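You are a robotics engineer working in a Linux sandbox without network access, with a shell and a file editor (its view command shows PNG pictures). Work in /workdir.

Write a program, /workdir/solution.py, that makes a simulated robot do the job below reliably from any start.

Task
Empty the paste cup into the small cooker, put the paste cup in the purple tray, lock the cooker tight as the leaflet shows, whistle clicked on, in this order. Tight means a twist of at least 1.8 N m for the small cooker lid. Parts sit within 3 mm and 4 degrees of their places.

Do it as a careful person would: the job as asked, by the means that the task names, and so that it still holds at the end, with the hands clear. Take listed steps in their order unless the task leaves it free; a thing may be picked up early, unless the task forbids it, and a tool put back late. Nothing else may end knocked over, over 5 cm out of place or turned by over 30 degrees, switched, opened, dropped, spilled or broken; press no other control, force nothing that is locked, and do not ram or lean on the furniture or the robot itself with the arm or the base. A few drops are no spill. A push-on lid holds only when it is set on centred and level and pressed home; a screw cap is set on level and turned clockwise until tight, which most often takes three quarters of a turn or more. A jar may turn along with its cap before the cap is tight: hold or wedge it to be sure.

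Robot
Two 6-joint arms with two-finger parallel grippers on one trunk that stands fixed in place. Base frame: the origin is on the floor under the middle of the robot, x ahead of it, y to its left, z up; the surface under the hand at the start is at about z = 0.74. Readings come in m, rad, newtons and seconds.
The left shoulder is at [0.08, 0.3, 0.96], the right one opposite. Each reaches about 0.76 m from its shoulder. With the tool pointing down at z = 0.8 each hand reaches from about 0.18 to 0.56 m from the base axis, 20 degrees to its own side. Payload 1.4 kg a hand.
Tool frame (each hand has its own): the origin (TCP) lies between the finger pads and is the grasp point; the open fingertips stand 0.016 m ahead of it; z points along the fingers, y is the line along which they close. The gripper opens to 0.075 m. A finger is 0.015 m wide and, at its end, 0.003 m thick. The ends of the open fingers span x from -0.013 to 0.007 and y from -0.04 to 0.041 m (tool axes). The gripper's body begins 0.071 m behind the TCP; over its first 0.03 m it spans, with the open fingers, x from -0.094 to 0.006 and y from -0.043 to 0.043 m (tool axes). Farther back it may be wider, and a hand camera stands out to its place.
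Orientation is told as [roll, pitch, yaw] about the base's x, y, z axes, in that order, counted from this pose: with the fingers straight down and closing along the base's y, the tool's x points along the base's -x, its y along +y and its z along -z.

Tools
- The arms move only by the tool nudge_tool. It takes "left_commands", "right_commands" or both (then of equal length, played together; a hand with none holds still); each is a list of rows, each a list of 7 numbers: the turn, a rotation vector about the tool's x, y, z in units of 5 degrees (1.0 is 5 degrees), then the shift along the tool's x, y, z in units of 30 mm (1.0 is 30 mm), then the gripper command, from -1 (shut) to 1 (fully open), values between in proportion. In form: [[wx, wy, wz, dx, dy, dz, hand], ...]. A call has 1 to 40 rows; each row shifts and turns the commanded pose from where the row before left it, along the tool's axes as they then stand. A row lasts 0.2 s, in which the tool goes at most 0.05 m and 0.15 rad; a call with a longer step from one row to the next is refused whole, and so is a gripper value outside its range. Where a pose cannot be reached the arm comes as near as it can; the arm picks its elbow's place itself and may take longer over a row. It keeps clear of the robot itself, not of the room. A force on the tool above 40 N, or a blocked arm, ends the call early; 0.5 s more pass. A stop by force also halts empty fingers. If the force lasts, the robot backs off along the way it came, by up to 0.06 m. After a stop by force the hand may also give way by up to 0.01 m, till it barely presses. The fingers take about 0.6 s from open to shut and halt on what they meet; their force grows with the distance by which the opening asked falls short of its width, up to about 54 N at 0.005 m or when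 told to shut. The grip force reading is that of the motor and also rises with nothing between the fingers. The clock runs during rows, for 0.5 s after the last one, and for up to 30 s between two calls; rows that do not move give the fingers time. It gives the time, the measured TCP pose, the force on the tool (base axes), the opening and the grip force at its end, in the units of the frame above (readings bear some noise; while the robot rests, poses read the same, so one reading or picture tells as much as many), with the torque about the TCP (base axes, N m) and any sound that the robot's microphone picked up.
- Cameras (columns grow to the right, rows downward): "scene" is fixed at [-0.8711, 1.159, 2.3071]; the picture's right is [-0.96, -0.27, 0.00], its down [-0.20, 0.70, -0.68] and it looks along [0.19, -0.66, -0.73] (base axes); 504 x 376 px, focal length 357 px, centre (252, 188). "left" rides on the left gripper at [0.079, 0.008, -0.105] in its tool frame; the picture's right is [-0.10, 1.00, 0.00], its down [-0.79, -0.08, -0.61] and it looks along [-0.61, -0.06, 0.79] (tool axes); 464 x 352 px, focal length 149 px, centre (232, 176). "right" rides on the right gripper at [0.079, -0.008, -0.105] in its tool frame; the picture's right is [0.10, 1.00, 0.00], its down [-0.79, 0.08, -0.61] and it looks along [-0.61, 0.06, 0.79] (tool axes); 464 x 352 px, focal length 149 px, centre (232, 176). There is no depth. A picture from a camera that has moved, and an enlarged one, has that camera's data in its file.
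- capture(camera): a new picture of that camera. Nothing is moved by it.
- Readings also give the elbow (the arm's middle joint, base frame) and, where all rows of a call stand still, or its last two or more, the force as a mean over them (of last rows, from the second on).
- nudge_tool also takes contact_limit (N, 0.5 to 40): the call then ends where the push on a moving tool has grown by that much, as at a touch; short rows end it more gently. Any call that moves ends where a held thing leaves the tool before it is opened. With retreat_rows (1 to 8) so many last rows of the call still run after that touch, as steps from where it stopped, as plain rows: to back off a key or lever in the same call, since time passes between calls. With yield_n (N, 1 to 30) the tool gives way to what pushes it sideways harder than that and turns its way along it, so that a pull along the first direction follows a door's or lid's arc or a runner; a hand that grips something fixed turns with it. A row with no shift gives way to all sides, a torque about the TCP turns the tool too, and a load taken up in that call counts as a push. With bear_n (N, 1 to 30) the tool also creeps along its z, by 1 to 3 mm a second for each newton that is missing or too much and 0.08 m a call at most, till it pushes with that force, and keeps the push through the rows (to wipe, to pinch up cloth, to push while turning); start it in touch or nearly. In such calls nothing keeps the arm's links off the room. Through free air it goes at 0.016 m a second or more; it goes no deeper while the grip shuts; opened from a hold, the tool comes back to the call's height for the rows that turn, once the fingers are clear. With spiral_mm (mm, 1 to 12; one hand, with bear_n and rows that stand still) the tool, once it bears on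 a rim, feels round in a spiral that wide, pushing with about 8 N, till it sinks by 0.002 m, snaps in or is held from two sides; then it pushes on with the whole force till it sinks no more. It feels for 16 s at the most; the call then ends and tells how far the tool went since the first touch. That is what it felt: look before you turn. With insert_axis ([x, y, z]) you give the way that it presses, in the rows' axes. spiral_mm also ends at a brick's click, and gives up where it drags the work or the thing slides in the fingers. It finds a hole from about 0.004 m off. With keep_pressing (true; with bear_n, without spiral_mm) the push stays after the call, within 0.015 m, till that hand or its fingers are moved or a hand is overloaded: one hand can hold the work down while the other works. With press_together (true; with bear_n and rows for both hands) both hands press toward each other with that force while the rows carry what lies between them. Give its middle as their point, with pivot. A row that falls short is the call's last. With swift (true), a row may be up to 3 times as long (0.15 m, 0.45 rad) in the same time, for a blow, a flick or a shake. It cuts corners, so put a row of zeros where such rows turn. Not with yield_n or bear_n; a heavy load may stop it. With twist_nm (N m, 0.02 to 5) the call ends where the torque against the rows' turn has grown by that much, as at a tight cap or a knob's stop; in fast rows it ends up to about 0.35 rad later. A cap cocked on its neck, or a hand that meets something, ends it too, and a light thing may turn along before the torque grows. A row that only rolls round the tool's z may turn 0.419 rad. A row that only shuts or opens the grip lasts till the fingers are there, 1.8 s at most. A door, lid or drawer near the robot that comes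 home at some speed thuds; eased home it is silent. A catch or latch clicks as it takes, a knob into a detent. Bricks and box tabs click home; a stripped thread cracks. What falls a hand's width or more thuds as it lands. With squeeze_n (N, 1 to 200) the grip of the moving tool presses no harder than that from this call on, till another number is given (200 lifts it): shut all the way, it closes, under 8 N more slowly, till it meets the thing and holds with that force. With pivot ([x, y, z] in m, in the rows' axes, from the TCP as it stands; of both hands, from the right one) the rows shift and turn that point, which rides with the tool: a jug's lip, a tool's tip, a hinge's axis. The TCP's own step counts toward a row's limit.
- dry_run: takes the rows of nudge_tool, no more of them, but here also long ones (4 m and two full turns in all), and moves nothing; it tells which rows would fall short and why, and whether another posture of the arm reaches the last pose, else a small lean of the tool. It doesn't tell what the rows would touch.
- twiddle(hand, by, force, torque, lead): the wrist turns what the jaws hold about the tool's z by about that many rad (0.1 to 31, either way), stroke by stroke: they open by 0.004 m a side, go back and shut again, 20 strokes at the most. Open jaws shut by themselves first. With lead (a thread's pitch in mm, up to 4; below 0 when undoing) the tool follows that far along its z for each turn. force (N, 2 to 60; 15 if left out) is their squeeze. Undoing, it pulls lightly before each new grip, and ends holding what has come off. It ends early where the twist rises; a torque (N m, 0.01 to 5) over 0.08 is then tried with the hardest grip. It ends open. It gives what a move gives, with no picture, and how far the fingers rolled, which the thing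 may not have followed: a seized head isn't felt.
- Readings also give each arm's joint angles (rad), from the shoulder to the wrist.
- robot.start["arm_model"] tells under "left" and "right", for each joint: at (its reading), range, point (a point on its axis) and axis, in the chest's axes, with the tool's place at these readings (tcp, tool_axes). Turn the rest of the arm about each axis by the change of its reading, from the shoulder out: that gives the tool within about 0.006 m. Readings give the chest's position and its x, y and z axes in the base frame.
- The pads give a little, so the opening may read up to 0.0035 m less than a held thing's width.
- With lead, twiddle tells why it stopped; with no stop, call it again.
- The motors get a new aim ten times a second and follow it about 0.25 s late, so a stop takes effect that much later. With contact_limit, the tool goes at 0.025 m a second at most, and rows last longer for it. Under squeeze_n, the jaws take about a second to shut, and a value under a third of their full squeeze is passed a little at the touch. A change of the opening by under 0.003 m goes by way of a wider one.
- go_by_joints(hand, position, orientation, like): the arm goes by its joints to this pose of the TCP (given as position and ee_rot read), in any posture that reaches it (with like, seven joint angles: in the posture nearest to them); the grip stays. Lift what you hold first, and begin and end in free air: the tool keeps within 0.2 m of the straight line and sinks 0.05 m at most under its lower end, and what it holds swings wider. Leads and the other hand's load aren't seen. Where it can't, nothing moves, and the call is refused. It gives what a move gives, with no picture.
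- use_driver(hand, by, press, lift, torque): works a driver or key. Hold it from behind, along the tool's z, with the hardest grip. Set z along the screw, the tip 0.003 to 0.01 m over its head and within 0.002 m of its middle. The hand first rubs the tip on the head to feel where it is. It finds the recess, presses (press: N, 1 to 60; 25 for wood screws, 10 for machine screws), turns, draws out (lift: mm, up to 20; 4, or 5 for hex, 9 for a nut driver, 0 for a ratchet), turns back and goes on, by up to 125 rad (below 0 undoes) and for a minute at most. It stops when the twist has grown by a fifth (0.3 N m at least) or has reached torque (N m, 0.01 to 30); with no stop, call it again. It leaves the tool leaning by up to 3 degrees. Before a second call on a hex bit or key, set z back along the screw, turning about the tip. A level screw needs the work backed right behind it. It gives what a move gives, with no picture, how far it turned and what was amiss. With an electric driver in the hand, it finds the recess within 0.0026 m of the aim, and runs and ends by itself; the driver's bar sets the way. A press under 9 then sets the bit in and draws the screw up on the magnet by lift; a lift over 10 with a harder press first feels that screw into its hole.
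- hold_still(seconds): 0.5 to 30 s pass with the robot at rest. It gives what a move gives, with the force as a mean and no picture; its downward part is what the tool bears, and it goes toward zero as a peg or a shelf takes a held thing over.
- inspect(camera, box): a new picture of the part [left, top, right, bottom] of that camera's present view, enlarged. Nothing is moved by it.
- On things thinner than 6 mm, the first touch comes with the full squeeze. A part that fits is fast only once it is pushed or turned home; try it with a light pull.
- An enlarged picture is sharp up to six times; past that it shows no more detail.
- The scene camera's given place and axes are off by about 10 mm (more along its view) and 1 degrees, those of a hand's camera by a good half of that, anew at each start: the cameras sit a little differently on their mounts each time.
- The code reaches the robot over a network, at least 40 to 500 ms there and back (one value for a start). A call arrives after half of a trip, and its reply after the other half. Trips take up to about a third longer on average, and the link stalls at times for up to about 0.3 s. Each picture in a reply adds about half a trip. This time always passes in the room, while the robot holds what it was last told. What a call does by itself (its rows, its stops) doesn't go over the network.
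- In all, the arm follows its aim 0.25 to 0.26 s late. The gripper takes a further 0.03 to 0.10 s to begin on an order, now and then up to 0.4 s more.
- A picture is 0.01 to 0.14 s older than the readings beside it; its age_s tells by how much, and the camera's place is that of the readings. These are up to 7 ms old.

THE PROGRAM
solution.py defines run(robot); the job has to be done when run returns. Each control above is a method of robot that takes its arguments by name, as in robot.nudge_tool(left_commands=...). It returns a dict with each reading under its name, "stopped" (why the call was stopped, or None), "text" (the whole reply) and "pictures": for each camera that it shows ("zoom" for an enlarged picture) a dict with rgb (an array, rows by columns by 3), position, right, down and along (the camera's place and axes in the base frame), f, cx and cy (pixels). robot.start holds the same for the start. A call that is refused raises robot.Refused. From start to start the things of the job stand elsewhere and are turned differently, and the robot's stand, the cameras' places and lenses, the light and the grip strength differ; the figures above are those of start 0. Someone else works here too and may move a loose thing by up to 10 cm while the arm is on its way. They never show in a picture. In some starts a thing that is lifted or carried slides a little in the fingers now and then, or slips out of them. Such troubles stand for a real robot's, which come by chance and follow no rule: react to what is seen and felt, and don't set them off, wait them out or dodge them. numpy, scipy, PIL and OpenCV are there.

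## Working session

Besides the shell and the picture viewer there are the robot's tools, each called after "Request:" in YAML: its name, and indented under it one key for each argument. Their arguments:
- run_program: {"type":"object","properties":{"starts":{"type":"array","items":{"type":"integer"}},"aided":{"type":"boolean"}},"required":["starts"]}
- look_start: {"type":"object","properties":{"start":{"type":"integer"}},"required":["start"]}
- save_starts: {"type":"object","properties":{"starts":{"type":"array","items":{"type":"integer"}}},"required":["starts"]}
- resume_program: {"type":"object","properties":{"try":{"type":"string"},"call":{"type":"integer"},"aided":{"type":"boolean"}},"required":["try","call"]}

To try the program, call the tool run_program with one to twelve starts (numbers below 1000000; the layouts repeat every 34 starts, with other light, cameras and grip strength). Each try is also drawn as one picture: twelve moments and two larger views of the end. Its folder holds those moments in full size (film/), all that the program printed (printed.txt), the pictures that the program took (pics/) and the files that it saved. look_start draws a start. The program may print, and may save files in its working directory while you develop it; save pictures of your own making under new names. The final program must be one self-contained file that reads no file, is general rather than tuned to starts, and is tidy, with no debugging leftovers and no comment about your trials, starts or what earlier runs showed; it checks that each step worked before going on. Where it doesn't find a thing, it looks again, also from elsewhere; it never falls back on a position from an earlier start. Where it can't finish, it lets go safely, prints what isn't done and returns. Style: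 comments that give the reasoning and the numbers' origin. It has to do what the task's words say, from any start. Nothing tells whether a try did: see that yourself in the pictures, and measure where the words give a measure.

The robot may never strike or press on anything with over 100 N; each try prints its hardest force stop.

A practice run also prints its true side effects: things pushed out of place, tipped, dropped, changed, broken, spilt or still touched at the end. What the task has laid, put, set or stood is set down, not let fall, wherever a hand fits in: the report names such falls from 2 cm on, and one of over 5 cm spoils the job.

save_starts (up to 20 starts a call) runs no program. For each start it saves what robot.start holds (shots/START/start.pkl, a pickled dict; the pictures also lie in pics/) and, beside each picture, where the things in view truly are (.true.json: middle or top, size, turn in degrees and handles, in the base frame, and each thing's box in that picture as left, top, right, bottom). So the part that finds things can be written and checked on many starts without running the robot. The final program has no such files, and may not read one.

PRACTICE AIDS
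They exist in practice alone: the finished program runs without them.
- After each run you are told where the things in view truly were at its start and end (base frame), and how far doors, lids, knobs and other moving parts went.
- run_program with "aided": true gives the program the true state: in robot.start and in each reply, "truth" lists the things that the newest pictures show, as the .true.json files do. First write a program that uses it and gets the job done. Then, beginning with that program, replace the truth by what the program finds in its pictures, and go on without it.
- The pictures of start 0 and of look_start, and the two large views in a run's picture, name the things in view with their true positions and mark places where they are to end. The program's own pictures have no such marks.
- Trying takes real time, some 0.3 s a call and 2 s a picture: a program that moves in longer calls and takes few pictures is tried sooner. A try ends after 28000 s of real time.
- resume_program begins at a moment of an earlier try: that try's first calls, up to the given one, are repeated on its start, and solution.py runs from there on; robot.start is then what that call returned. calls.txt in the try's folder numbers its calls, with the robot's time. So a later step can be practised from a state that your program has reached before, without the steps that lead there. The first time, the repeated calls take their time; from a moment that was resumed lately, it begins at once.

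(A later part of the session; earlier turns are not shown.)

```bash
cd /workdir && cat src/30_things.py src/40_vision.py
```

```text
# -------------------------------------------------------------------- things
# Each thing has its frame at the middle of its foot, with x along its handle. Sizes are the parts' own,
# measured on them.

GREY, PURPLE, YELLOW, STEEL, RED, DARK, WHITE, GLOSS, ANY = range(9)  # colour features; ANY expects nothing


def ring(radius, z, count):
    angle = (np.arange(count) + 0.5) * 2 * np.pi / count
    return vectors(radius * np.cos(angle), radius * np.sin(angle), z)


class Drum:
    """An upright cylinder, or a ring if it has a hole."""

    def __init__(self, radius, low, high, hole=-1.0):
        self.radius, self.low, self.high, self.hole = radius, low, high, hole

    def sideways(self, x, y):
        out = np.hypot(x, y)
        return np.maximum(out - self.radius, self.hole - out)

    def distance(self, points):
        side = self.sideways(points[..., 0], points[..., 1])
        level = np.maximum(points[..., 2] - self.high, self.low - points[..., 2])
        return np.hypot(np.maximum(side, 0), np.maximum(level, 0)) + np.minimum(np.maximum(side, level), 0)

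    def skin(self):
        count = int(self.radius / 0.003) + 6
        return np.vstack([ring(self.radius, z, count) for z in (self.low, self.high)])


class Block(Drum):
    """A box, given by its spans along x and y."""

    def __init__(self, xs, ys, low, high):
        self.xs, self.ys, self.low, self.high = xs, ys, low, high

    def sideways(self, x, y):
        x, y = np.maximum(self.xs[0] - x, x - self.xs[1]), np.maximum(self.ys[0] - y, y - self.ys[1])
        return np.hypot(np.maximum(x, 0), np.maximum(y, 0)) + np.minimum(np.maximum(x, y), 0)

    def skin(self):
        return np.array(list(itertools.product(np.linspace(*self.xs, 6), self.ys, (self.low, self.high))))


# An outline is a function of the eye's place in the thing's frame. It gives one row for each edge point:
# the point, the outward normal, the tangent, the feature found inside, and how far inside to test it.

def edge_rows(points, normals, tangents, feature, inset):
    points, normals, tangents = np.broadcast_arrays(points, normals, tangents)
    return np.hstack([points, normals, tangents, np.tile([feature, inset], (len(points), 1))])


def wall(points, normals, high, feature, inset):
    """An upright wall's outline is its foot where it faces the eye, and its top where it faces away."""
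    def outline(eye):
        facing = ((eye - points) * normals).sum(1) > 0
        seen = np.c_[points[:, :2], np.where(facing == (eye[2] > points[:, 2]), points[:, 2], high)]
        return edge_rows(seen, normals, np.cross([0, 0, 1], normals), feature, inset)
    return outline


def arc(radius, z, feature, inset, count=40):
    """The foot of a round wall, on the side that faces the eye."""
    def outline(eye):
        angle = np.arctan2(eye[1], eye[0]) + np.linspace(-0.9, 0.9, count) * np.arccos(min(radius / length(eye[:2]), 1))
        normals = vectors(np.cos(angle), np.sin(angle), 0)
        rows = edge_rows(radius * normals + [0, 0, z], normals, np.cross([0, 0, 1], normals), feature, inset)
        return rows if length(eye[:2]) > 0.4 * abs(eye[2] - z) + radius else rows[:0]  # hidden from above
    return outline


def circle(radius, low, high, feature, inset, count=60, hole=False):
    return wall(ring(radius, low, count), ring(-1.0 if hole else 1.0, 0, count), high, feature, inset)


def border(corners, feature, inset, spacing=0.008):
    """A wall through corners (x, y, low, high) that run anticlockwise, and its mirror image about x."""
    corners, points, normals = np.array(corners), [], []
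    for a, b in zip(corners, corners[1:]):
        count = int(length((b - a)[:2]) / spacing) + 1
        points += [a + (b - a) * (i + 0.5) / count for i in range(count)]
        normals += [np.array([b[1] - a[1], a[0] - b[0], 0]) / length((b - a)[:2])] * count
    points, normals = np.vstack([points, np.multiply(points, [1, -1, 1, 1])]), np.array(normals)
    return wall(points[:, :3], np.vstack([normals, normals * [1, -1, 1]]), points[:, 3], feature, inset)


def flanks(radius, low, high, feature, count=5, flare=0.0):
    """The two lines at which a round wall turns away from the eye; its radius grows by `flare` per height."""
    def outline(eye):
        half = np.arccos(min((radius + flare * eye[2]) / length(eye[:2]), 1))
        angle = np.arctan2(eye[1], eye[0]) + np.repeat([-half, half], count)
        normals, z = vectors(np.cos(angle), np.sin(angle), 0), np.tile(np.linspace(low, high, count), 2)
        points = (radius + flare * z)[:, None] * normals + vectors(0, 0, z)
        rows = edge_rows(points, normals, flare * normals + [0, 0, 1], feature, min(radius, 0.004))
        return rows if length(eye[:2]) > 0.6 * abs(eye[2] - high) + radius else rows[:0]  # too short from above
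    return outline


class Thing:
    """A part with its shape for planning (`solids`), for finding (`spots`) and for measuring (`edges`).

    `spots` are (feature, points, weight) that do not depend on how it is turned. `pose` is relative to
    `parent`: an arm's tool, another thing, or None for the base frame.
    """

    def __init__(self, name, solids, spots, edges, turns=False, weight=0.0, centre=(0, 0, 0)):
        self.name, self.solids, self.spots, self.edges, self.turns = name, solids, spots, edges, turns
        self.weight, self.centre = weight, np.array([centre], float)
        self.pose, self.parent, self.hidden = None, None, False
        self.skin = np.vstack([solid.skin() for solid in solids]) if solids else None
        self.size = length(self.skin).max() if solids else 0.0

    def world(self):
        if self.parent is None:
            return self.pose
        return (self.parent.tool() if isinstance(self.parent, Arm) else self.parent.world()) @ self.pose

    def holder(self):
        return self.parent if isinstance(self.parent, Arm) else None

    def outline(self, eye):
        return np.vstack([edge(eye) for edge in self.edges])

    def distance(self, points):
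        return np.min([solid.distance(points) for solid in self.solids], axis=0)


TRAY_FLOOR = 0.004
TRAY_HALF = np.array([0.11, 0.155])
GASKET_REST = 0.014  # the gasket waits on four posts in the tray
GASKET_RADIUS = 0.0765  # of the middle of its section
POT_TOP = 0.108
GASKET_SEAT = 0.105  # the ledge inside the pot's rim
LID_SEAT = 0.098  # the skirt of a seated lid reaches 10 mm below the pot's rim
WHISTLE_SEAT = 0.037  # above the lid's foot
HANDLE_END = 0.2138


def handle(low, high):
    """Solids and outline of the long handle, which the pot and the lid have alike."""
    corners = [(HANDLE_END, 0), (HANDLE_END, 0.0085), (0.2072, 0.0139), (0.14, 0.0124), (0.115, 0.0177), (0.09, 0.0184)]
    return ([Block((0.071, 0.125), (-0.0185, 0.0185), low, high), Block((0.12, HANDLE_END), (-0.014, 0.014), low, high)],
            border([(x, y, low, high) for x, y in corners], GLOSS, 0.005))


def make_things():
    # Upright steel walls mirror the table, so only their upper faces look grey.
    blocks, edge = handle(0.0737, 0.0888)
    pot = Thing(
        "pot",
        [Drum(0.076, 0, 0.1), Drum(0.0845, 0.101, 0.108), Block((-0.104, -0.075), (-0.023, 0.023), 0.077, 0.086), *blocks],
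        [(GREY, ring(0.079, 0.107, 24), 1), (GREY, ring(0.06, 0.107, 12), -0.4), (GREY, ring(0.098, 0.107, 16), -0.6)],
        [circle(0.0842, 0.1075, 0.108, GREY, 0.004), circle(0.0738, 0.1028, 0.1056, GREY, 0.004, 48, hole=True), edge,
         flanks(0.0759, 0.015, 0.07, ANY), arc(0.0752, 0.0078, ANY, 0.004, 12),
         border([(-0.088, 0.023, 0.0783, 0.085), (-0.104, 0.023, 0.0783, 0.085), (-0.104, 0, 0.0783, 0.085)], GREY, 0.005)],
        turns=True)
    blocks, edge = handle(0.017, 0.0316)
    lid = Thing(
        "lid",
        [Drum(0.089, 0, 0.016), Drum(0.05, 0.01, 0.025), Drum(0.004, 0.02, 0.05),
         Block((0.1, 0.195), (-0.0107, 0.0107), 0, 0.017), *blocks],
        [(GREY, ring(0.04, 0.025, 8), 0.4), (GREY, ring(0.074, 0.018, 20), 0.6), (GREY, ring(0.108, 0.006, 24), -1)],
        [circle(0.0866, 0.0131, 0.0167, GREY, 0.005, 72), arc(0.0882, 0, ANY, 0.004, 24), edge,
         border([(0.19, 0.0107, 0.001, 0.017), (0.11, 0.0107, 0.001, 0.017)], GLOSS, 0.005)],
        turns=True, weight=3.2, centre=(0.03, 0, 0.02))
    gasket = Thing(
        "gasket", [Drum(0.0805, 0, 0.006, hole=0.0725)],
        [(DARK, ring(GASKET_RADIUS, 0.003, 24), 1), (DARK, ring(0.063, 0.003, 12), -0.5),
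         (DARK, ring(0.09, 0.003, 12), -0.5)],
        [circle(0.0805, 0.0005, 0.0041, DARK, 0.004), circle(0.0721, 0.0005, 0.0041, DARK, 0.004, hole=True)], weight=0.2)
    cup = Thing(
        "cup", [Drum(0.028, 0, 0.072)],
        [(YELLOW, ring(0.018, 0.072, 12), 1), (YELLOW, ring(0.038, 0.072, 12), -1)],
        [circle(0.0274, 0.0715, 0.0715, STEEL, 0.004, 40), flanks(0.0246, 0.01, 0.06, ANY, flare=0.044),
         arc(0.0232, 0, ANY, 0.004, 6)],
        weight=1.0, centre=(0, 0, 0.03))
    whistle = Thing(
        "whistle", [Drum(0.014, 0, 0.031)],
        [(RED, ring(0.006, 0.029, 6), 1), (RED, ring(0.024, 0.025, 10), -1)],
        [circle(0.0107, 0.0193, 0.0286, RED, 0.004, 24), flanks(0.0107, 0.021, 0.027, RED, 3),
         flanks(0.0138, 0.004, 0.014, ANY, 4), arc(0.0138, 0, ANY, 0.004, 12)], weight=0.6, centre=(0, 0, 0.015))
    sides = [[(0.1092, 0), (0.1092, 0.14)], [(0.095, 0.1542), (-0.095, 0.1542)], [(-0.1092, 0.14), (-0.1092, 0)]]
    tray = Thing(
        "tray",
        [Block((x - 0.004, x + 0.004), (-0.155, 0.155), 0, 0.014) for x in (-0.106, 0.106)]
        + [Block((-0.11, 0.11), (y - 0.004, y + 0.004), 0, 0.014) for y in (-0.151, 0.151)],
        [(PURPLE, ring(r, 0, int(110 * r) + 3), 2.5 * r * (1 - (r / 0.18)**2)) for r in np.arange(0.015, 0.21, 0.02)],
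        [border([(x, y, 0.009, 0.009) for x, y in side], PURPLE, 0.006, 0.012) for side in sides], turns=True)
    # The leaflet faces the robot and leans back from its foot. It is only ever an obstacle.
    across = np.linspace(-0.2, 0.2, 15)
    leaflet = Thing(
        "leaflet", [Block((x, 0.2), (-0.26, 0.26), 0, top) for x, top in ((0, 0.09), (0.03, 0.18), (0.06, 0.27))],
        [(WHITE, vectors(0.42 * z, across, z), 0.3) for z in (0.01, 0.05, 0.09, 0.13)]
        + [(WHITE, vectors(-0.012, across, 0), -0.8), (WHITE, vectors(0.004, [-0.23, 0.23], 0.008), -0.3)], [])
    return tray, lid, pot, cup, gasket, whistle, leaflet


# A finger's section at some heights along the tool's z: its thickness at the camera's side (x = 5.6 mm)
# and the x of its far edge, in mm.
FINGER_Z = np.array([-62, -41, -33, -25, -17, -9, -1, 7, 13.4, 15.5])
FINGER_THICKNESS = np.array([22, 20.3, 17, 13.6, 10.1, 7.1, 5.8, 4.3, 3.1, 1.5])
FINGER_FAR = np.array([-85, -55, -47.3, -40.8, -34.3, -28.1, -21.5, -13.4, -6.9, -4.4])


def finger_edges(width, side, z):
    """Points on a finger's outer near edge, inner near edge and far edge."""
    inner = width * 500 - 0.12
    return [vectors(x, side * y, z) / 1000 for x, y in (
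        (5.6, inner + np.interp(z, FINGER_Z, FINGER_THICKNESS)), (5.6, inner),
        (np.interp(z, FINGER_Z, FINGER_FAR), inner + 0.041 * (15 - z)))]


def make_fingers(arm):
    """The fingers as a thing of known place, by which the camera's mount is calibrated."""
    def outline(_):
        rows = []
        for side in (-1, 1):
            near = finger_edges(arm.width, side, np.linspace(-38, 12.5, 30))[0]
            far = finger_edges(arm.width, side, np.linspace(-23, 12, 22))[2]
            tip = vectors(0.0051, side * (arm.width / 2 + np.array([0.0006, 0.0009, 0.0012])), 0.016)
            for points, normal in ((near, [0, side, 0]), (far, [0, -side, 0]), (tip, [0, 0, 1])):
                rows.append(edge_rows(points, normal, np.gradient(points, axis=0) * 1000, DARK, 0.0015))
        return np.vstack(rows)
    fingers = Thing("fingers", [], [], [outline])
    fingers.pose, fingers.parent = np.eye(4), arm
    return fingers


def balls(points, radius):
    return np.concatenate([points, np.broadcast_to(radius, points.shape[:-1])[..., None]], -1)


def hand_parts(width):
    """The hand as convex groups of balls (x, y, z, radius) in tool axes; the fingers come first."""
    parts = []
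    for side in (-1, 1):
        outer, inner, far = finger_edges(width, side, FINGER_Z)
        parts.append(balls(np.vstack([outer, inner, far, (outer + far)[:5] / 2]), 0.0005))
    body = itertools.product(np.linspace(-0.08, -0.008, 4), np.linspace(-0.04, 0.04, 4), [-0.085])
    return parts + [balls(np.array(list(body)), 0.017), balls(vectors(-0.044, 0, [-0.115, -0.14, -0.166]), 0.034),
                    np.array([[0.086, 0, -0.113, 0.02], [0.055, 0, -0.125, 0.01], [0.025, 0, -0.125, 0.01]])]


def link_parts(joints):
    """Upper arm, forearm and wrist link as rows of balls in the base frame."""
    parts = []
    for first, count, radius in ((1, 5, 0.04), (2, 7, 0.035), (3, 2, 0.038)):
        a, b = joints[..., first:first + 1, :], joints[..., first + 1:first + 2, :]
        parts.append(balls(a + (b - a) * np.linspace(0, 1, count)[:, None], radius))
    return parts


def arm_parts(arm, q, width):
    tool, joints = arm.chain(q)
    return [balls(place(tool, part[:, :3]), part[:, 3]) for part in hand_parts(width)] + link_parts(joints)
# -------------------------------------------------------------------- vision

class Picture:
    """A hand camera's picture, its colour features, and the parts of it that the arms cover."""

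    def __init__(self, data, arm, arms):
        self.arm, self.focal, self.centre = arm, data["f"], np.array([data["cx"], data["cy"]])
        rgb = data["rgb"].astype(np.float32)
        self.size = np.array(rgb.shape[1::-1])
        self.colour = cv2.GaussianBlur(rgb / 255, (0, 0), 0.7)
        # Log ratios of the channels do not change with brightness; the added 12 calms the noise in the dark.
        # Wood has red/blue near e^0.8 and red/green near e^0.45; a colour cast moves these by about 0.1.
        red, green, blue = np.moveaxis(np.log(cv2.GaussianBlur(rgb, (0, 0), 0.8) + 12), -1, 0)
        greenish, bright = green - (red + blue) / 2, np.maximum(np.maximum(red, green), blue)
        grey = np.clip((0.5 - np.hypot(red - blue, 1.7 * greenish)) / 0.35, 0, 1)
        yellow = (greenish - 0.1) / 0.2
        self.features = np.clip(np.dstack([
            grey, (blue - green - 0.08) / 0.25, yellow, np.maximum(grey, yellow), (red - green - 0.6) / 0.3,
            (5.3 - bright) / 1.3, grey * (bright - 4.5) / 0.5, np.maximum(grey, (4.6 - bright) / 0.6), 0 * grey]), 0, 1)
        self.free = np.ones(rgb.shape[:2], np.uint8)
        for each in arms:
            for part in arm_parts(each, each.q, each.width)[:4 if each is arm else None]:
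                self.cover(part, 0.002 if each is arm else 0.008)

    def cover(self, part, margin):
        corners = np.array(list(itertools.product((-0.75, 0.75), repeat=3)))
        points = (part[:, None, :3] + (part[:, None, 3:] + margin) * corners).reshape(-1, 3)
        pixels, depth = self.project(invert(self.arm.camera()), points)
< truncated lines 286-352 >
...t / 1000])


class World:
    """What is known of the things, the joint offsets and the camera mounts: one Kalman filter.

    The motors' readings are off by degrees, but the things have known sizes and stand on a level table.
    So each picture tells both where a thing is and how the camera, and with it the hand, truly stands.
    """

    def __init__(self, motors):
        self.robot, self.arms = motors.robot, motors.arms
        self.things = make_things()
        self.tray, self.lid, self.pot, self.cup, self.gasket, self.whistle, self.leaflet = self.things
        keys = [*self.things, *itertools.product(self.arms, ("joints", "mount"))]
        self.slot = {key: slice(6 * i, 6 * i + 6) for i, key in enumerate(keys)}
        self.cov = np.zeros((6 * len(keys), 6 * len(keys)))
        self.random = np.random.default_rng(0)
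        self.lenses = motors.robot.start["pictures"]
        self.area = None  # corners of a part of the table that is known to be there
        for arm in self.arms:
            # The stated errors: 2 to 6 degrees for the hand, about 5 mm and 0.5 degrees for its camera.
            # Yet the fingertips are only some millimetres off, so the joints' errors largely cancel there.
            tip = arm.jacobian(arm.q, np.zeros(3))
            joints = self.slot[arm, "joints"]
            alone = np.array([0.8, 2.2, 2.2, 2.2, 2.2, 2.2]) * DEG
            self.cov[joints, joints] = np.linalg.inv(np.diag(alone**-2) + tip.T @ tip / 0.0035**2)
            self.loosen((arm, "mount"), spread(0.4, 0.4, 3.5, 6))

    def held(self, arm):
        return next((thing for thing in self.things if thing.parent is arm), None)

    def loosen(self, key, deviation):
        self.cov[self.slot[key], self.slot[key]] += np.diag(np.square(deviation))

    def put(self, thing, pose, deviation, parent=None):
        """Start a thing's estimate anew at a pose in the base frame."""
        thing.parent, thing.pose = parent, np.eye(4)
        thing.pose = invert(thing.world()) @ pose
        self.cov[self.slot[thing]] = self.cov[:, self.slot[thing]] = 0
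        self.loosen(thing, deviation * [1, 1, thing.turns, 1, 1, 1])

    def motion(self, body):
        """How an arm's tool or a thing moves with each number of the state."""
        motion = np.zeros((6, len(self.cov)))
        if isinstance(body, Arm):
            motion[:, self.slot[body, "joints"]] = body.screws()
        elif body is not None:
            motion = self.motion(body.parent)
            if body in self.slot:
                motion[:, self.slot[body]] = adjoint(body.world())
        return motion

    def view_motion(self, arm, thing):
        """How a thing moves before a camera with each number of the state, in the thing's own axes."""
        camera = self.motion(arm)
        camera[:, self.slot[arm, "mount"]] = adjoint(arm.camera())
        return adjoint(invert(thing.world())) @ (self.motion(thing) - camera)

    def view_cov(self, arm, thing):
        motion = self.view_motion(arm, thing)
        return motion @ self.cov @ motion.T

    def state(self):
        return [(arm.offset, arm.mount) for arm in self.arms], [thing.pose for thing in self.things]

    def set_state(self, state, change):
        for arm, (offset, mount) in zip(self.arms, state[0]):
            offset = offset + change[self.slot[arm, "joints"]]
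            arm.q, arm.offset = arm.q + offset - arm.offset, offset
            arm.mount = mount @ small_move(change[self.slot[arm, "mount"]])
        for thing, pose in zip(self.things, state[1]):
            thing.pose = None if pose is None else pose @ small_move(change[self.slot[thing]])

    def visible(self, picture, thing, pose):
        """The outline rows of a thing at a pose that nothing hides, and their share of all rows."""
        eye = origin(picture.arm.camera())
        rows = thing.outline(place(invert(pose), eye[None])[0])
        pixels, depth = picture.project(invert(picture.arm.camera()) @ pose, rows[:, :3])
        shown = picture.shows(pixels, masked=bool(thing.solids)) & (depth > 0.02)
        points = place(pose, rows[:, :3])
        towards = (eye - points) / length(eye - points)[:, None]
        rays = points[:, None] + towards[:, None] * np.r_[0.006:0.06:0.004, 0.06:0.2:0.008][:, None]
        front = ((eye - rays) * towards[:, None]).sum(-1) > 0
        for other in self.things if thing.solids else ():
            if other.pose is not None and other not in (self.tray, self.leaflet):
                gap = other.distance(place(invert(pose if other is thing else other.world()), rays))
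                shown &= ~(front & (gap < (-0.002 if other is thing else 0.001))).any(1)
        return rows[shown], shown.mean()

    def match(self, picture, thing, pose, cov):
        """Search near a pose for the one whose outline fits the colours best. Gives it and its score."""
        rows, share = self.visible(picture, thing, pose)
        if share < 0.2:
            return pose, 0.0
        view, rows = invert(picture.arm.camera()) @ pose, rows[::1 + len(rows) // 100]
        values, axes = np.linalg.eigh(cov)
        scale = axes * np.sqrt(np.maximum(values, 0))
        # Cross-entropy search in units of the expected error, which also costs a little score.
        mean, root = np.zeros(6), 1.3 * np.eye(6)
        for count in (900, 500, 300, 200, 200):
            tries = mean + self.random.normal(size=(count, 6)) @ root.T
            scores = picture.contrast(view @ small_move(tries @ scale.T), rows).mean(1)
            best = tries[np.argsort(0.004 * length(tries)**2 - scores)[:count // 15]]
            mean, root = best.mean(0), 1.15 * np.linalg.cholesky(np.cov(best.T) + 1e-6 * np.eye(6))
        return pose @ small_move(scale @ best[0]), picture.contrast(view @ small_move(scale @ best[0]), rows).mean()

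    def fit(self, picture, thing, pose):
        """Update the filter from a thing's edges, first sought around `pose`. Tells whether they fit."""
        arm, state, change = picture.arm, self.state(), np.zeros(len(self.cov))
        rows, _ = self.visible(picture, thing, pose)
        view = invert(arm.camera()) @ pose
        if len(rows) < 14:
            return False
        blur = max(1.0, 0.0007 * picture.focal / np.median(picture.project(view, rows[:, :3])[1]))
        for reach in np.array([3, 3, 2, 2, 1.5, 1.5]) * blur:
            pixels, normal, clear = picture.find_edges(view, rows, reach)

            def misses(seen):
                return ((pixels - picture.project(seen, rows[:, :3])[0]) * normal).sum(-1)

            # Edges are good to 0.3 px and shapes to 0.3 mm. Neighbouring points err alike, so a thing
            # counts as 30 points at most, and all of its edges may lie a little too far out together.
            noise = np.hypot(0.3, 0.0003 * picture.focal / picture.project(view, rows[:, :3])[1])
            weight = clear / (1 + (misses(view) / (0.4 * reach))**2) / noise**2 * min(1, 30 / len(rows))
            weights = np.diag(weight) - np.outer(weight, weight) / (weight.sum() + 1 / noise.mean()**2)
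            for _ in range(2):
                view = invert(arm.camera()) @ thing.world()
                slopes = (misses(view) - misses(view @ small_move(1e-6 * np.eye(6)))).T / 1e-6
                slopes = slopes @ self.view_motion(arm, thing)
                gain = np.linalg.solve(np.eye(len(change)) + self.cov @ slopes.T @ weights @ slopes, self.cov)
                change = gain @ slopes.T @ weights @ (misses(view) + slopes @ change)
                self.set_state(state, change)
            view = invert(arm.camera()) @ thing.world()
        # Body and handle must each fit, else a thing that was turned would pass for unchanged.
        support, contrast = clear & (abs(misses(view)) < blur), picture.contrast(view, rows)
        far = (length(rows[:, :2]) > 0.095) & thing.turns
        fits = all(support[part].mean() > 0.42 and support[part].mean() * contrast[part].mean() > 0.08
                   for part in (far, ~far) if part.sum() > 10)
        surprise = change @ np.linalg.pinv(self.cov, hermitian=True, rcond=1e-12) @ change
        self.note = [(round(support[part].mean(), 2), round(contrast[part].mean(), 2)) for part in (~far, far) if part.sum() > 10], round(surprise)
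        if not fits or surprise > 40:  # six free numbers should give about 6
            self.set_state(state, 0 * change)
            return False
        self.cov = (gain + gain.T) / 2
        return True

    def shoot(self, arm, box=None):
        reply = self.robot.capture(camera=arm.name) if box is None else self.robot.inspect(camera=arm.name, box=box)
        for each in self.arms:
            # The readings' errors change somewhat with posture and load.
            self.loosen((each, "joints"), np.full(6, 0.25 * DEG * np.sqrt(min(each.travel, 1.5))))
            each.travel = 0.0
        return Picture(next(iter(reply["pictures"].values())), arm, self.arms)

    def calibrate(self, arm):
        """Measure the camera's mount from the outline of the open fingers."""
        picture, fingers = self.shoot(arm, [116, 120, 348, 296]), make_fingers(arm)
        pose, _ = self.match(picture, fingers, fingers.world(), self.view_cov(arm, fingers))
        return self.fit(picture, fingers, pose)

    def frame(self, arm, things):
        """The part of a camera's view that holds some things, enlarged four times at the most."""
        lens = self.lenses[arm.name]
        points = np.vstack([place(invert(arm.camera()) @ thing.world(), thing.skin) for thing in things])
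        pixels = [lens["cx"], lens["cy"]] + lens["f"] * points[:, :2] / np.maximum(points[:, 2:], 0.03)
        size = np.array(lens["rgb"].shape[1::-1])
        low, high = np.clip([pixels.min(0) - 14, pixels.max(0) + 14], 0, size)
        half = size * np.clip(((high - low) / size).max(), 0.25, 1) / 2
        middle = np.clip((low + high) / 2, half, size - half)
        return [int(corner) for corner in (*(middle - half), *(middle + half))]

    def track(self, picture, thing, slack):
        """Measure a thing close to where it is believed to be. `slack` is how far it may have shifted."""
        before = self.cov.copy()
        self.loosen(thing, slack * [1, 1, thing.turns, 1, 1, 1])
        pose, score = self.match(picture, thing, thing.world(), self.view_cov(picture.arm, thing))
        if score > 0.11 and self.fit(picture, thing, pose):
            return True
        self.cov = before
        return False

    def floor(self, pose):
        """The height of the table or of the tray's floor under a pose."""
        inside = self.tray.pose is not None and (abs(origin(invert(self.tray.world()) @ pose)[:2]) < TRAY_HALF).all()
        return TABLE + TRAY_FLOOR * inside

    def candidates(self, picture, thing):
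        """The few places at which the colours fit a thing best; close to its last place, if it has one."""
        camera, xs, ys = picture.arm.camera(), np.arange(0.15, 0.85, 0.006), np.arange(-0.8, 0.75, 0.006)
        poses, eye = shift(xs[:, None], ys, TABLE + GASKET_REST * (thing is self.gasket)), origin(camera)
        # Seen more than about 50 degrees off the vertical, things are too flat to tell apart.
        near = length(origin(poses) - eye) < (1.6 if thing.edges else 2.2) * (eye[2] - TABLE)
        if thing.pose is not None:
            near &= length(origin(poses) - origin(thing.world())) < 0.25
        scores = np.zeros(near.shape, np.float32)
        scores[near] = picture.spot_score(invert(camera) @ poses[near], thing.spots)
        peaks = np.argwhere((scores == cv2.dilate(scores, np.ones((11, 11)))) & (scores > 0.2))
        found = []
        for i, j in sorted(peaks, key=lambda peak: -scores[tuple(peak)])[:8]:
            # The leaflet's drawings can look like the things, so what is seen against it does not count.
            top = origin(poses[i, j]) + [0, 0, 0 if thing.turns else thing.skin[:, 2].max()]
            sight = eye + (top - eye) * np.linspace(0.5, (eye[2] - TABLE) / (eye[2] - top[2]), 30)[:, None]
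            if self.leaflet.pose is None or self.leaflet.distance(place(invert(self.leaflet.pose), sight)).min() > 0.002:
                found.append((scores[i, j], poses[i, j]))
        return [pose for score, pose in found[:3] if score > found[0][0] - 0.25]

    def detect(self, picture, thing):
        """Search the whole picture for a thing and start its estimate anew. Most of it has to show."""
        before, camera = (thing.pose, thing.parent, self.cov.copy()), picture.arm.camera()
        # All else stands level on its floor, but the gasket may be on its posts, off them, or askew.
        rest = spread(1.5, 0, 0, 6) if thing is self.gasket else spread(0.2, 0, 0, 0.3)
        found = []
        for pose in self.candidates(picture, thing):
            if thing in (self.cup, self.whistle):
                pose = shift(*origin(pose)[:2], self.floor(pose))
            if thing.turns:
                turned = pose @ turn(2, np.arange(0, 360, 4) * DEG)
                outlines = [thing.outline(origin(eye)) for eye in invert(turned) @ camera]
                pose = turned[np.argmax([
                    picture.contrast(view, rows, 1.5) @ picture.shows(picture.project(view, rows[:, :3])[0])
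                    for view, rows in zip(invert(camera) @ turned, outlines)])]
            self.put(thing, pose, np.zeros(6))
            if not thing.edges:
                return True
            cov = self.view_cov(picture.arm, thing)
            cov[3:5], cov[:, 3:5] = 0, 0  # the search has already taken up the camera's sideways error
            found.append((*self.match(picture, thing, pose, cov + np.diag((rest + spread(0, 4, 12 if thing is self.tray else 7, 0))**2)), pose[2, 3]))
        pose, score, height = max(found, key=lambda each: each[1], default=(None, 0, 0))
        if score > (0.8 if thing is self.tray else 0.4):
            self.put(thing, upright(*origin(pose)[:2], height, heading(pose)), rest + spread(0, 10, 50, 0))
            rows, share = self.visible(picture, thing, pose)
            whole = share > 0.55 and (not thing.turns or (rows[:, 0] > 0.095).sum() > 14)
            if whole and self.fit(picture, thing, pose):
                return True
        thing.pose, thing.parent, self.cov = before
        return False

    def find(self, picture, thing):
        """Measure a thing if it is as it was or has shifted a little; else, if it should show, search for it."""
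        if thing.pose is None:
            return self.detect(picture, thing)
        if thing.holder():
            return any(self.track(picture, thing, spread(*slack)) for slack in ((1, 1, 0.7, 0.7), (5, 4, 4, 4), (12, 8, 9, 9)))
        share = self.visible(picture, thing, thing.world())[1]
        if share > 0.3 and self.track(picture, thing, spread(0, 0.3, 0.4, 0)):
            return True
        return share > 0.45 and (self.track(picture, thing, spread(0.5, 4, 5, 0.5)) or self.detect(picture, thing))
```

```bash
cd /workdir && sed -n 22,98p src/40_vision.py; cat src/50_plan.py
```

```text
            for part in arm_parts(each, each.q, each.width)[:4 if each is arm else None]:
                self.cover(part, 0.002 if each is arm else 0.008)

    def cover(self, part, margin):
        corners = np.array(list(itertools.product((-0.75, 0.75), repeat=3)))
        points = (part[:, None, :3] + (part[:, None, 3:] + margin) * corners).reshape(-1, 3)
        pixels, depth = self.project(invert(self.arm.camera()), points)
        if (depth > 0.02).sum() > 2:
            cv2.fillConvexPoly(self.free, cv2.convexHull(pixels[depth > 0.02].astype(np.int32)), 0)

    def project(self, view, points):
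        """Pixels and depths of points; `view` is their frame as seen from the camera."""
        points = place(view, points)
        depth = points[..., 2]
        return self.centre + self.focal * points[..., :2] / np.maximum(depth, 0.005)[..., None], depth

    def index(self, pixels):
        column, row = np.moveaxis(np.clip(pixels, 0, self.size - 1).astype(int), -1, 0)
        return row, column

    def shows(self, pixels, masked=True):
        inside = ((pixels > 2) & (pixels < self.size - 2)).all(-1)
        return inside & (self.free[self.index(pixels)] > 0) if masked else inside

    def feature(self, pixels, which):
        return self.features[(*self.index(pixels), np.asarray(which, int))]

    def spot_score(self, view, spots):
        """How well the colours fit a thing at each of many places; zero where too little of it shows."""
        score, enough = 0, True
        for which, points, weight in spots:
            pixels, _ = self.project(view, points)
            shown = self.shows(pixels)
            score = score + weight * (self.feature(pixels, which) * shown).sum(-1) / np.maximum(shown.sum(-1), 1)
            enough = enough & (shown.mean(-1) > 0.55)
        return score * enough

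    def contrast(self, view, rows, wide=1.0):
        """How much more of its feature lies inside each edge point than outside it."""
        step = rows[:, 3:6] * rows[:, 10:] * wide
        inner, outer = (self.project(view, rows[:, :3] + way * step)[0] for way in (-1, 1))
        change = length(self.colour[self.index(inner)] - self.colour[self.index(outer)])
        return self.feature(inner, rows[:, 9]) - self.feature(outer, rows[:, 9]) + np.minimum(change, 0.25)

    def find_edges(self, view, rows, reach):
        """The best edge within `reach` pixels of each outline point: its pixel, normal and whether it is clear."""
        pixels, _ = self.project(view, rows[:, :3])
        outward, along = (self.project(view, rows[:, :3] + 1e-4 * rows[:, k:k + 3])[0] - pixels for k in (3, 6))
        normal = along[:, ::-1] * [1, -1] / (length(along)[:, None] + 1e-12)
        normal *= np.sign((normal * outward).sum(1))[:, None]
        way = np.arange(-reach - 2, reach + 2.01, 0.5)
        line = pixels[:, None] + way[:, None] * normal[:, None]
        colour = cv2.remap(self.colour, (line - 0.5).astype(np.float32), None, cv2.INTER_LINEAR,
                           borderMode=cv2.BORDER_REPLICATE)
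        slope = length(colour[:, 2:] - colour[:, :-2])
        before, here, after = slope[:, 2:-4], slope[:, 3:-3], slope[:, 4:-2]
        feature = self.feature(line, rows[:, 9:10])
        likely = np.clip(0.3 + 2 * (feature[:, :-8] - feature[:, 8:]), 0.1, 1)
        strength = np.sqrt(here) * likely * (here >= before) * (here >= after) * (here > 0.025)
        best = np.argmax(strength * np.exp(-0.7 * (way[4:-4] / reach)**2), axis=1)
        before, here, after, strength = (v[np.arange(len(rows)), best] for v in (before, here, after, strength))
        offset = way[4:-4][best] + 0.25 * (before - after) / np.minimum(before - 2 * here + after, -1e-9)
        return pixels + offset[:, None] * normal, normal, strength > 0.02


def adjoint(pose):
    """Turns a small move in the pose's own axes into spin and velocity at the base origin."""
    axes = pose[:3, :3]
    return np.hstack([screws(axes.T, origin(pose)), np.vstack([0 * axes, axes])])


def spread(tilt, yaw, sideways, height):
    """A pose's standard deviations, from degrees and mm."""
    return np.array([tilt * DEG, tilt * DEG, yaw * DEG, sideways / 1000, sideways / 1000, height / 1000])


class World:
# ------------------------------------------------------------------ planning

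ROOM = 0.010  # least clearance at the work, about twice the calibrated error of the hand
TRANSIT = 0.025  # least clearance on the way, where the soft arm strays more
SLACK = 3.5 * DEG  # kept from the joints' limits, for friction lag and later corrections
RISE = np.array([0, 0.025, 0.06])  # every grasp and every place is entered from above, through these heights
ALL_ROUND = np.arange(0, 360, 10) * DEG
SHELF = [Block((-0.3, 0.15), (-0.38, 0.38), 0, 0.93), Drum(0.06, 0, 2)]  # the robot's own shelf and mast

PUSH_POINT = np.array([-0.006, 0, 0.015])  # the shut fingertips' corner that meets a handle's side
PUSH_HEIGHT = {1: 0.078, -1: LID_SEAT + 0.022}  # on the pot's handle, and on the lid's
PUSH_FORCE = 13.0  # N; at 0.195 m from the axis this is 2.5 N m
LOCK_TURN = 36.5 * DEG  # from setting the lid on to its stop, where the handles are in line


class Hold:
    """How a thing is held.

    `tools` are tool poses in its frame, each with a merit. The jaws come with `opening` and stop at
    `width`. `allowed` is the error that the grasp bears, in mm: along the hand, along the jaws, and upward.
    """

    def __init__(self, tools, merit, opening, width, allowed, yaws=ALL_ROUND):
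        self.tools = turn(2, yaws) @ tools[:, None]  # a round thing may be held from any side
        self.merit, self.opening, self.width = np.asarray(merit, float), opening, width
        self.allowed, self.yaws = allowed, yaws


class Goal:
    """Poses at which a thing may be set down, each with a merit, relative to the thing that is to bear it.

    A close fit has an `entry`: the height above the seat at which the thing must be centred.
    """

    def __init__(self, support, poses, merit=0.0, entry=None):
        self.support, self.poses, self.merit, self.entry = support, poses, merit + np.zeros(len(poses)), entry

    def frame(self):
        return np.eye(4) if self.support is None else self.support.world()


def make_holds(world):
    """The hand leans outward, since that adds reach and brings the work into its camera's view."""
    cup, rim, lid, knob = (np.array(tilts) for tilts in (
        (25, 35, 45, 55), (38, 38, 26, 26, 46, 46), (20, 32, 8, -6, 20, 32, 8, 41), (40, 28, 48)))
    # The gasket is pinched across its section, the fingertips' lower corner level with its underside.
    corner = 0.016 * np.cos(rim * DEG) + 0.006 * np.sin(rim * DEG)
    sides, backward = np.array([1, -1] * 3), np.repeat([0, 1], 4)
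    return {
        world.cup: Hold(hand(0, 0, 0.047, 0, cup * DEG), [0, 0, 0, 0], OPEN, 0.0535, (2, 3, 4)),
        world.gasket: Hold(hand(GASKET_RADIUS, -0.004 * sides, corner, sides * np.pi / 2, rim * DEG),
                           -abs(rim - 38) / 50, 0.03, 0.0068, (5, 2, 1.2)),
        # The lid is heavy, so it is held where the handle joins it.
        world.lid: Hold(hand(0.105, 0, 0.031 + 0.002 * (lid > 40), np.pi * (1 - backward), lid * DEG),
                        -abs(lid - 20) / 80 - 0.15 * backward, 0.07, 0.0386, (3, 2, 2), yaws=np.zeros(1)),
        world.whistle: Hold(hand(0, 0, 0.02, 0, knob * DEG), -abs(knob - 40) / 50, 0.055, 0.0268, (1.2, 2.5, 2.5))}


def gap(solid, frame, parts):
    """The least distance from a solid or thing at a frame to each group of balls."""
    return (solid.distance(place(invert(frame), parts[..., :3])) - parts[..., 3]).min(-1)


def gap_between(parts, others):
    apart = cdist(parts.reshape(-1, 4)[:, :3], others[:, :3]) - others[:, 3]
    return (apart.min(1).reshape(parts.shape[:-1]) - parts[..., 3]).min(-1)


class Planner:
    """Chooses among sampled poses by reach and by clearance from all that is known to be there."""

    def __init__(self, world):
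        self.world, self.arms, self.holds = world, world.arms, make_holds(world)

    def other(self, arm):
        return self.arms[arm is self.arms[0]]

    def bulk(self, arm, q):
        """An arm and what it holds, as balls."""
        parts, thing = arm_parts(arm, q, arm.width), self.world.held(arm)
        if thing:
            parts.append(balls(place(arm.tool(q) @ thing.pose, thing.skin), 0.004))
        return np.concatenate(parts, -2)

    def clearance(self, arm, q, width, carried=None, grip=None, touch=(), others=None):
        """The room around an arm in each posture. Fingers and a carried thing may meet the things in `touch`."""
        parts = arm_parts(arm, q, width)
        if grip is not None:
            parts.insert(0, balls(place(arm.tool(q) @ grip, carried.skin), 0.0))
        fine, coarse = np.concatenate(parts[:-6], -2), np.concatenate(parts[-6:], -2)
        whole = np.concatenate(parts[:-3], -2)
        # Fingers go where they are sent more exactly than the wrist does, so they need less room.
        room = np.minimum(fine[..., 2].min(-1) + 0.022, (coarse[..., 2] - coarse[..., 3]).min(-1) - TRAY_FLOOR) - TABLE
        room = np.min([room, *(gap(solid, np.eye(4), whole) for solid in SHELF),
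                       gap(Drum(0.07, 0, 1.1), shift(*arm.base[:2]), whole)], axis=0)
        for thing in self.world.things:
            if thing.pose is not None and thing is not carried and thing.holder() is None:
                room = np.minimum(room, gap(thing, thing.world(), coarse))
                if thing not in touch and (thing.parent or thing) not in touch:
                    room = np.minimum(room, gap(thing, thing.world(), fine) + 0.005)
        if others is not None:  # both arms err, so they keep farther apart
            room = np.minimum(room, gap_between(np.concatenate(parts, -2), others) - 0.012)
        return room

    def rate(self, arm, tools, width, carried=None, grip=None, touch=(), others=None, need=ROOM):
        """Scores from 0 to 2 for moves, whose poses run along the first axis; minus infinity if impossible."""
        q = arm.solve(tools)
        slack, score = arm.slack(q).min(0), np.full(q.shape[1:-1], -np.inf)
        good = slack > SLACK
        if good.any():
            grip = None if grip is None else np.broadcast_to(grip, tools.shape)[:, good]
            room = self.clearance(arm, q[:, good], width, carried, grip, touch, others).min(0)
            score[good] = np.where(room > need, np.minimum(room / 0.022, 1), -np.inf)
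            score[good] += np.minimum(slack[good] / (15 * DEG), 1) - 0.15 * abs(q[0, good, 4])
        return score

    def access(self, arm, thing, goal, tools=None):
        """For each of a goal's poses and each kind of hold: the best score, and its tool pose in the thing's frame."""
        hold = self.holds[thing]
        tools = hold.tools if tools is None else tools
        moves = shift(z=RISE[:, None, None, None]) @ goal.frame() @ goal.poses[:, None, None] @ tools
        score = self.rate(arm, moves, hold.opening, thing, invert(tools), touch=(goal.support,))
        return score.max(-1) + goal.merit[:, None], tools[np.arange(len(tools)), score.argmax(-1)]

    def grasps(self, arm, thing):
        """For each kind of hold: the best score for a thing where it is, and that tool pose in its frame."""
        hold = self.holds[thing]
        moves = shift(z=RISE[:, None, None]) @ thing.world() @ hold.tools
        score = self.rate(arm, moves, hold.opening, thing, touch=(thing.parent,))
        return score.max(-1), hold.tools[np.arange(len(score)), score.argmax(-1)]

    def transfer(self, thing, goal, pour=False):
        """The best arm and hold to take a thing to a goal: (score, arm, tool pose in the thing's frame)."""
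        hold, options = self.holds[thing], []
        for arm in self.arms:
            score, tools = self.grasps(arm, thing)
            for kind in np.flatnonzero(np.isfinite(score)):
                end = self.access(arm, thing, goal, hold.tools[kind][None])[0].max(initial=-np.inf)
                if pour:  # a cup that cannot go straight on to the tray will be set down for the other arm
                    end = self.pour(arm, invert(tools[kind]))[0] + max(0.5 * end, -0.3)
                options.append((score[kind] + hold.merit[kind] + end, arm, tools[kind]))
        return max(options, key=lambda option: option[0], default=(-np.inf, None, None))

    def room_at(self, thing, poses):
        """How far a thing would stand from all others at each of some poses; the tray does not count."""
        skins = balls(place(poses, thing.skin), 0.0)
        return np.min([gap(each, each.world(), skins) for each in self.world.things
                       if each not in (thing, self.world.tray) and each.pose is not None and not each.holder()], axis=0)

    def free_places(self, thing):
        """Places on the table with room for a thing, the nearer the better."""
        world, count = self.world, 300 if thing.turns else 40
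        x, y, yaw = world.random.uniform([*world.area[0], 0], [*world.area[1], 2 * np.pi], (10 * count, 3)).T
        spots = upright(x, y, TABLE, yaw)
        # A place is beside the tray, or for a small thing well inside it.
        outside = (abs(place(invert(world.tray.world()) @ spots, thing.skin)[..., :2]) - TRAY_HALF).max(-1)
        inside = (outside.max(1) < -0.03) & (thing is world.whistle)
        spots[inside, 2, 3] += TRAY_FLOOR
        spots = spots[(inside | (outside.min(1) > 0.015)) & (self.room_at(thing, spots) > 0.02)][:count]
        return Goal(None, spots, -length(origin(spots) - origin(thing.world())))

    def stopover(self, thing, goal):
        """Free places to set a thing down for a new grasp, from which some hold leads on to the goal."""
        places = self.free_places(thing)
        merit = np.full(len(places.poses), -np.inf)
        for arm in self.arms:
            onward = self.access(arm, thing, goal)[0].max(0, initial=-np.inf) + self.holds[thing].merit
            good = np.isfinite(onward)
            if good.any():
                here = self.access(arm, thing, places, self.holds[thing].tools[good])[0]
                merit = np.maximum(merit, (here + onward[good]).max(1))
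        return Goal(None, places.poses[np.isfinite(merit)], merit[np.isfinite(merit)])

    def tray_places(self):
        """Places for the cup, the better the more room they leave at the things that are handled later."""
        world, (x, y) = self.world, TRAY_HALF - 0.047
        poses = shift(np.linspace(-x, x, 4)[:, None], np.linspace(-y, y, 7), TRAY_FLOOR).reshape(-1, 4, 4)
        spots = world.tray.world() @ poses
        room = self.room_at(world.cup, spots)
        good = (room > 0.012) & (length((origin(spots) - origin(world.gasket.world()))[:, :2]) > GASKET_RADIUS)
        return Goal(world.tray, poses[good], 10 * np.minimum(room[good], 0.06) - 0.6)

    def pour(self, arm, grip):
        """The best way to tip the held cup over the pot: (score, the cup's poses in the pot's frame)."""
        pot, cup = self.world.pot, self.world.cup
        angle = np.arange(0, 141, 10)[:, None, None] * DEG
        # The lip stays 1 cm short of the pot's axis, as the paste leaves it with some speed.
        tipped = turn(2, ALL_ROUND[:, None]) @ shift(-0.01) @ turn(1, angle) @ shift(-0.028, 0, -0.072) @ turn(2, ALL_ROUND)
        above = pot.world() @ shift(z=0.165) @ tipped @ invert(grip)
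        tipped = tipped[:, arm.slack(arm.solve(above[[0, 5, 11]])).min(0) > -5 * DEG]
        if tipped.shape[1] == 0:
            return -np.inf, None
        # It is as low as it can be with cup and hand 15 mm above the plane of the rim.
        body = np.vstack([*hand_parts(self.holds[cup].width), balls(place(grip, cup.skin), 0.0)])
        height = POT_TOP + 0.015 - (place(tipped @ invert(grip), body[:, :3])[..., 2] - body[:, 3]).min(-1)
        tipped = shift(z=height) @ tipped
        q = arm.solve(pot.world() @ tipped @ invert(grip))
        slack = np.minimum.accumulate(arm.slack(q))
        smooth = abs(np.diff(q, axis=0, prepend=q[:1])).max(-1) < 35 * DEG
        room = self.clearance(arm, q, self.holds[cup].width, cup, grip)
        count = np.logical_and.accumulate((slack > 2.5 * DEG) & smooth & (room > ROOM)).sum(0)
        # The paste runs from 55 degrees on and is out by 110; more tilt clears the last of it.
        score = np.where(count > 11, 0.3 * (count - 12) + np.minimum(slack[11] / (10 * DEG), 1), -np.inf)
        score -= 12 * (height[6:12].max(0) - 0.16)
        best = np.argmax(score)
        return score[best], tipped[:count[best], best]

    def push_poses(self, pot, way, angles, radius, skew, tilt):
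        """Tool poses that push, the pot's handle anticlockwise (way 1) or the lid's clockwise (way -1)."""
        tip = turn(2, angles) @ shift(radius, -way * 0.014, PUSH_HEIGHT[way]) @ turn(2, -angles)
        return pot @ tip @ hand(0, 0, 0, way * np.pi / 2 + skew, tilt) @ shift(*-PUSH_POINT)

    def pushers(self, pot):
        """Two arms that can push the handles together, as (arm, way, radius, skew, tilt) each; or None."""
        # With less than 55 degrees of tilt, the wide root of the fingers would meet the other handle.
        skew, tilt = (v.ravel() * DEG for v in np.meshgrid(np.arange(-40, 41, 10), (58, 64)))
        best = -np.inf, None
        for (holder, pusher), radius in itertools.product((self.arms, self.arms[::-1]), (0.195, 0.175, 0.155)):
            ranked = []
            for arm, way, angles in ((holder, 1, [-9, -9, 3]), (pusher, -1, [38, 38, -5])):
                poses = self.push_poses(pot, way, np.array(angles)[:, None] * DEG, radius, skew, tilt)
                poses[0] = shift(z=0.04) @ poses[0]
                score = self.rate(arm, poses, 0.0, touch=(self.world.pot, self.world.lid)) - abs(skew) - abs(tilt - 58 * DEG)
                force = way * pot[:3, 1] * PUSH_FORCE * 0.195 / radius
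                ranked.append([(score[i], (arm, way, radius, skew[i], tilt[i]), q) for i, q in enumerate(arm.solve(poses[2]))
                               if np.isfinite(score[i]) and arm.slack(q + arm.deflection(q, force, PUSH_POINT)) > 0])
            for a, b in itertools.product(*ranked):
                score = a[0] + b[0] + 20 * (radius - 0.195)
                if score > best[0] and gap_between(np.vstack(arm_parts(holder, a[2], 0.0)[2:]),
                                                   np.vstack(arm_parts(pusher, b[2], 0.0))) > 0.008:
                    best = score, [a[1], b[1]]
        return best[1]

    def aside(self, arm):
        """A posture high on the arm's own side, with anything that it holds upright."""
        thing = self.world.held(arm)
        if thing is None:
            return arm.solve(hand(0.3, 0.48 * arm.side, 1.08, 35 * DEG * arm.side, 20 * DEG))
        x, z, yaw = (v.ravel() for v in np.meshgrid((0.32, 0.4, 0.48), (0.86, 0.92, 0.98), ALL_ROUND))
        tools = upright(x, 0.52 * arm.side, z, yaw) @ invert(thing.pose)
        score = self.rate(arm, tools[None], arm.width, thing, thing.pose, need=TRANSIT)
        return arm.solve(tools[np.argmax(score + z)])

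    def line(self, arm, goal):
        """Joint angles for a straight move of the tool."""
        step = difference(arm.tool(), goal)
        parts = np.linspace(0, 1, int(max(length(step[3:]) / 0.004, length(step[:3]) / 0.03)) + 2)[1:]
        path = arm.solve(arm.tool() @ small_move(parts[:, None] * step))
        if arm.slack(path[-1]) < -0.5 * DEG or abs(np.diff([arm.q, *path], axis=0)).max() > 15 * DEG:
            raise Trouble("a straight move is out of reach")
        return path

    def route(self, arm, goal, detours=True):
        """A free joint path to a posture: direct if possible, else by one or two points higher up; or None."""
        carried = self.world.held(arm)
        grip, others = carried and carried.pose, self.bulk(self.other(arm), self.other(arm).q)

        def room(q):
            return self.clearance(arm, q, max(arm.width, arm.opening), carried, grip, others=others)

        def leg(a, b):
            path = np.linspace(a, b, int(abs(b - a) @ [25, 25, 20, 10, 10, 4]) + 2)
            if carried is self.world.cup:  # it has to stay upright
                poses = arm.tool(path) @ grip
                path = arm.solve(upright(*origin(poses).T, heading(poses)) @ invert(grip))
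                if arm.slack(path).min() < DEG or abs(np.diff(path, axis=0)).max() > 25 * DEG:
                    return None
            # Near its ends a path needs no more room than they have themselves.
            away = [length(origin(arm.tool(path)) - origin(arm.tool(end))) for end in (arm.q, goal)]
            need = np.minimum(TRANSIT, np.minimum(*(own - 0.002 + 0.15 * far for own, far in zip(ends, away))))
            return path if (room(path) > need).all() else None

        ends = room(np.array([arm.q, goal]))
        if ends[1] < 0.3 * ROOM or arm.slack(goal) < 0:
            return None
        direct = leg(arm.q, goal)
        if direct is not None or not detours:
            return direct
        for scatter in (0.2, 0.5):
            share = self.world.random.uniform(-0.1, 1.1, (400, 1))
            points = arm.q + share * (goal - arm.q) + self.world.random.normal(size=(400, 6)) * scatter - [0, 0.25, 0, 0, 0, 0]
            points = points[arm.slack(points) > SLACK]
            points = points[room(points) > TRANSIT + 0.01]
            legs = [[], []]
            for point in sorted(points, key=lambda point: length(point - arm.q) + length(goal - point))[:50]:
                there, onward = leg(arm.q, point), leg(point, goal)
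                if there is not None and onward is not None:
                    return np.vstack([there, onward])
                for found, path in zip(legs, (there, onward)):
                    found += [] if path is None else [path]
            for there, onward in itertools.product(legs[0][:6], legs[1][:6]):
                between = leg(there[-1], onward[0])
                if between is not None:
                    return np.vstack([there, between, onward])
        return None

    def viewpoints(self, arm, points, distance, slant, others=None):
        """A few unlike postures from which a camera sees some points, best first, clear of the balls `others`.

        `distance` and `slant` (from the vertical) are those that the line of sight should have.
        """
        middle = (points.min(0) + points.max(0)) / 2
        bearing = np.arctan2(*(middle - arm.base)[1::-1])
        yaw, tilt, far, aside = (v.ravel() for v in np.meshgrid(
            bearing + np.arange(-100, 101, 20) * DEG, np.arange(-5, 56, 10) * DEG, (0.8, 1, 1.25, 1.55), (-0.5, 0, 0.5)))
        # The part of the picture that the fingers leave free is centred 8 degrees off the tool's z.
        sight = vectors(-0.14, aside, 1)
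        sight *= (far * distance / length(sight))[:, None]
        tools = hand(*middle, yaw, tilt) @ shift(*-(origin(arm.mount) + sight).T)
        score = self.rate(arm, tools[None], arm.width, others=others, need=TRANSIT)
        good = np.isfinite(score)
        if not good.any():
            return []
        eyes, seen = origin(tools[good] @ arm.mount)[:, None], place(invert(tools[good] @ arm.mount), points)
        shown = (abs(seen[..., 0]) < 1.3 * seen[..., 2]) & (abs(seen[..., 1] / seen[..., 2] + 0.62) < 0.5)
        rays = points - eyes
        for *centre, radius in () if others is None else others[others[:, 3] > 0.005]:
            along = np.clip(((centre - eyes) * rays).sum(-1) / length(rays)**2, 0, 1)
            shown &= length(eyes + along[..., None] * rays - centre) > radius + 0.008
        steep = np.arccos((eyes[:, 0, 2] - middle[2]) / (far[good] * distance))
        score = (0.2 * score - abs(np.log(far)) - 0.3 * abs(aside))[good] + 4 * shown.mean(1) - 5 * (steep - slant)**2
        postures, order = [], np.argsort(-score)
        for q in arm.solve(tools[good][order[score[order] > score.max() - 0.8]]):
            if all(length(q - better) > 0.4 for better in postures):
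                postures.append(q)
        return postures[:8]
```

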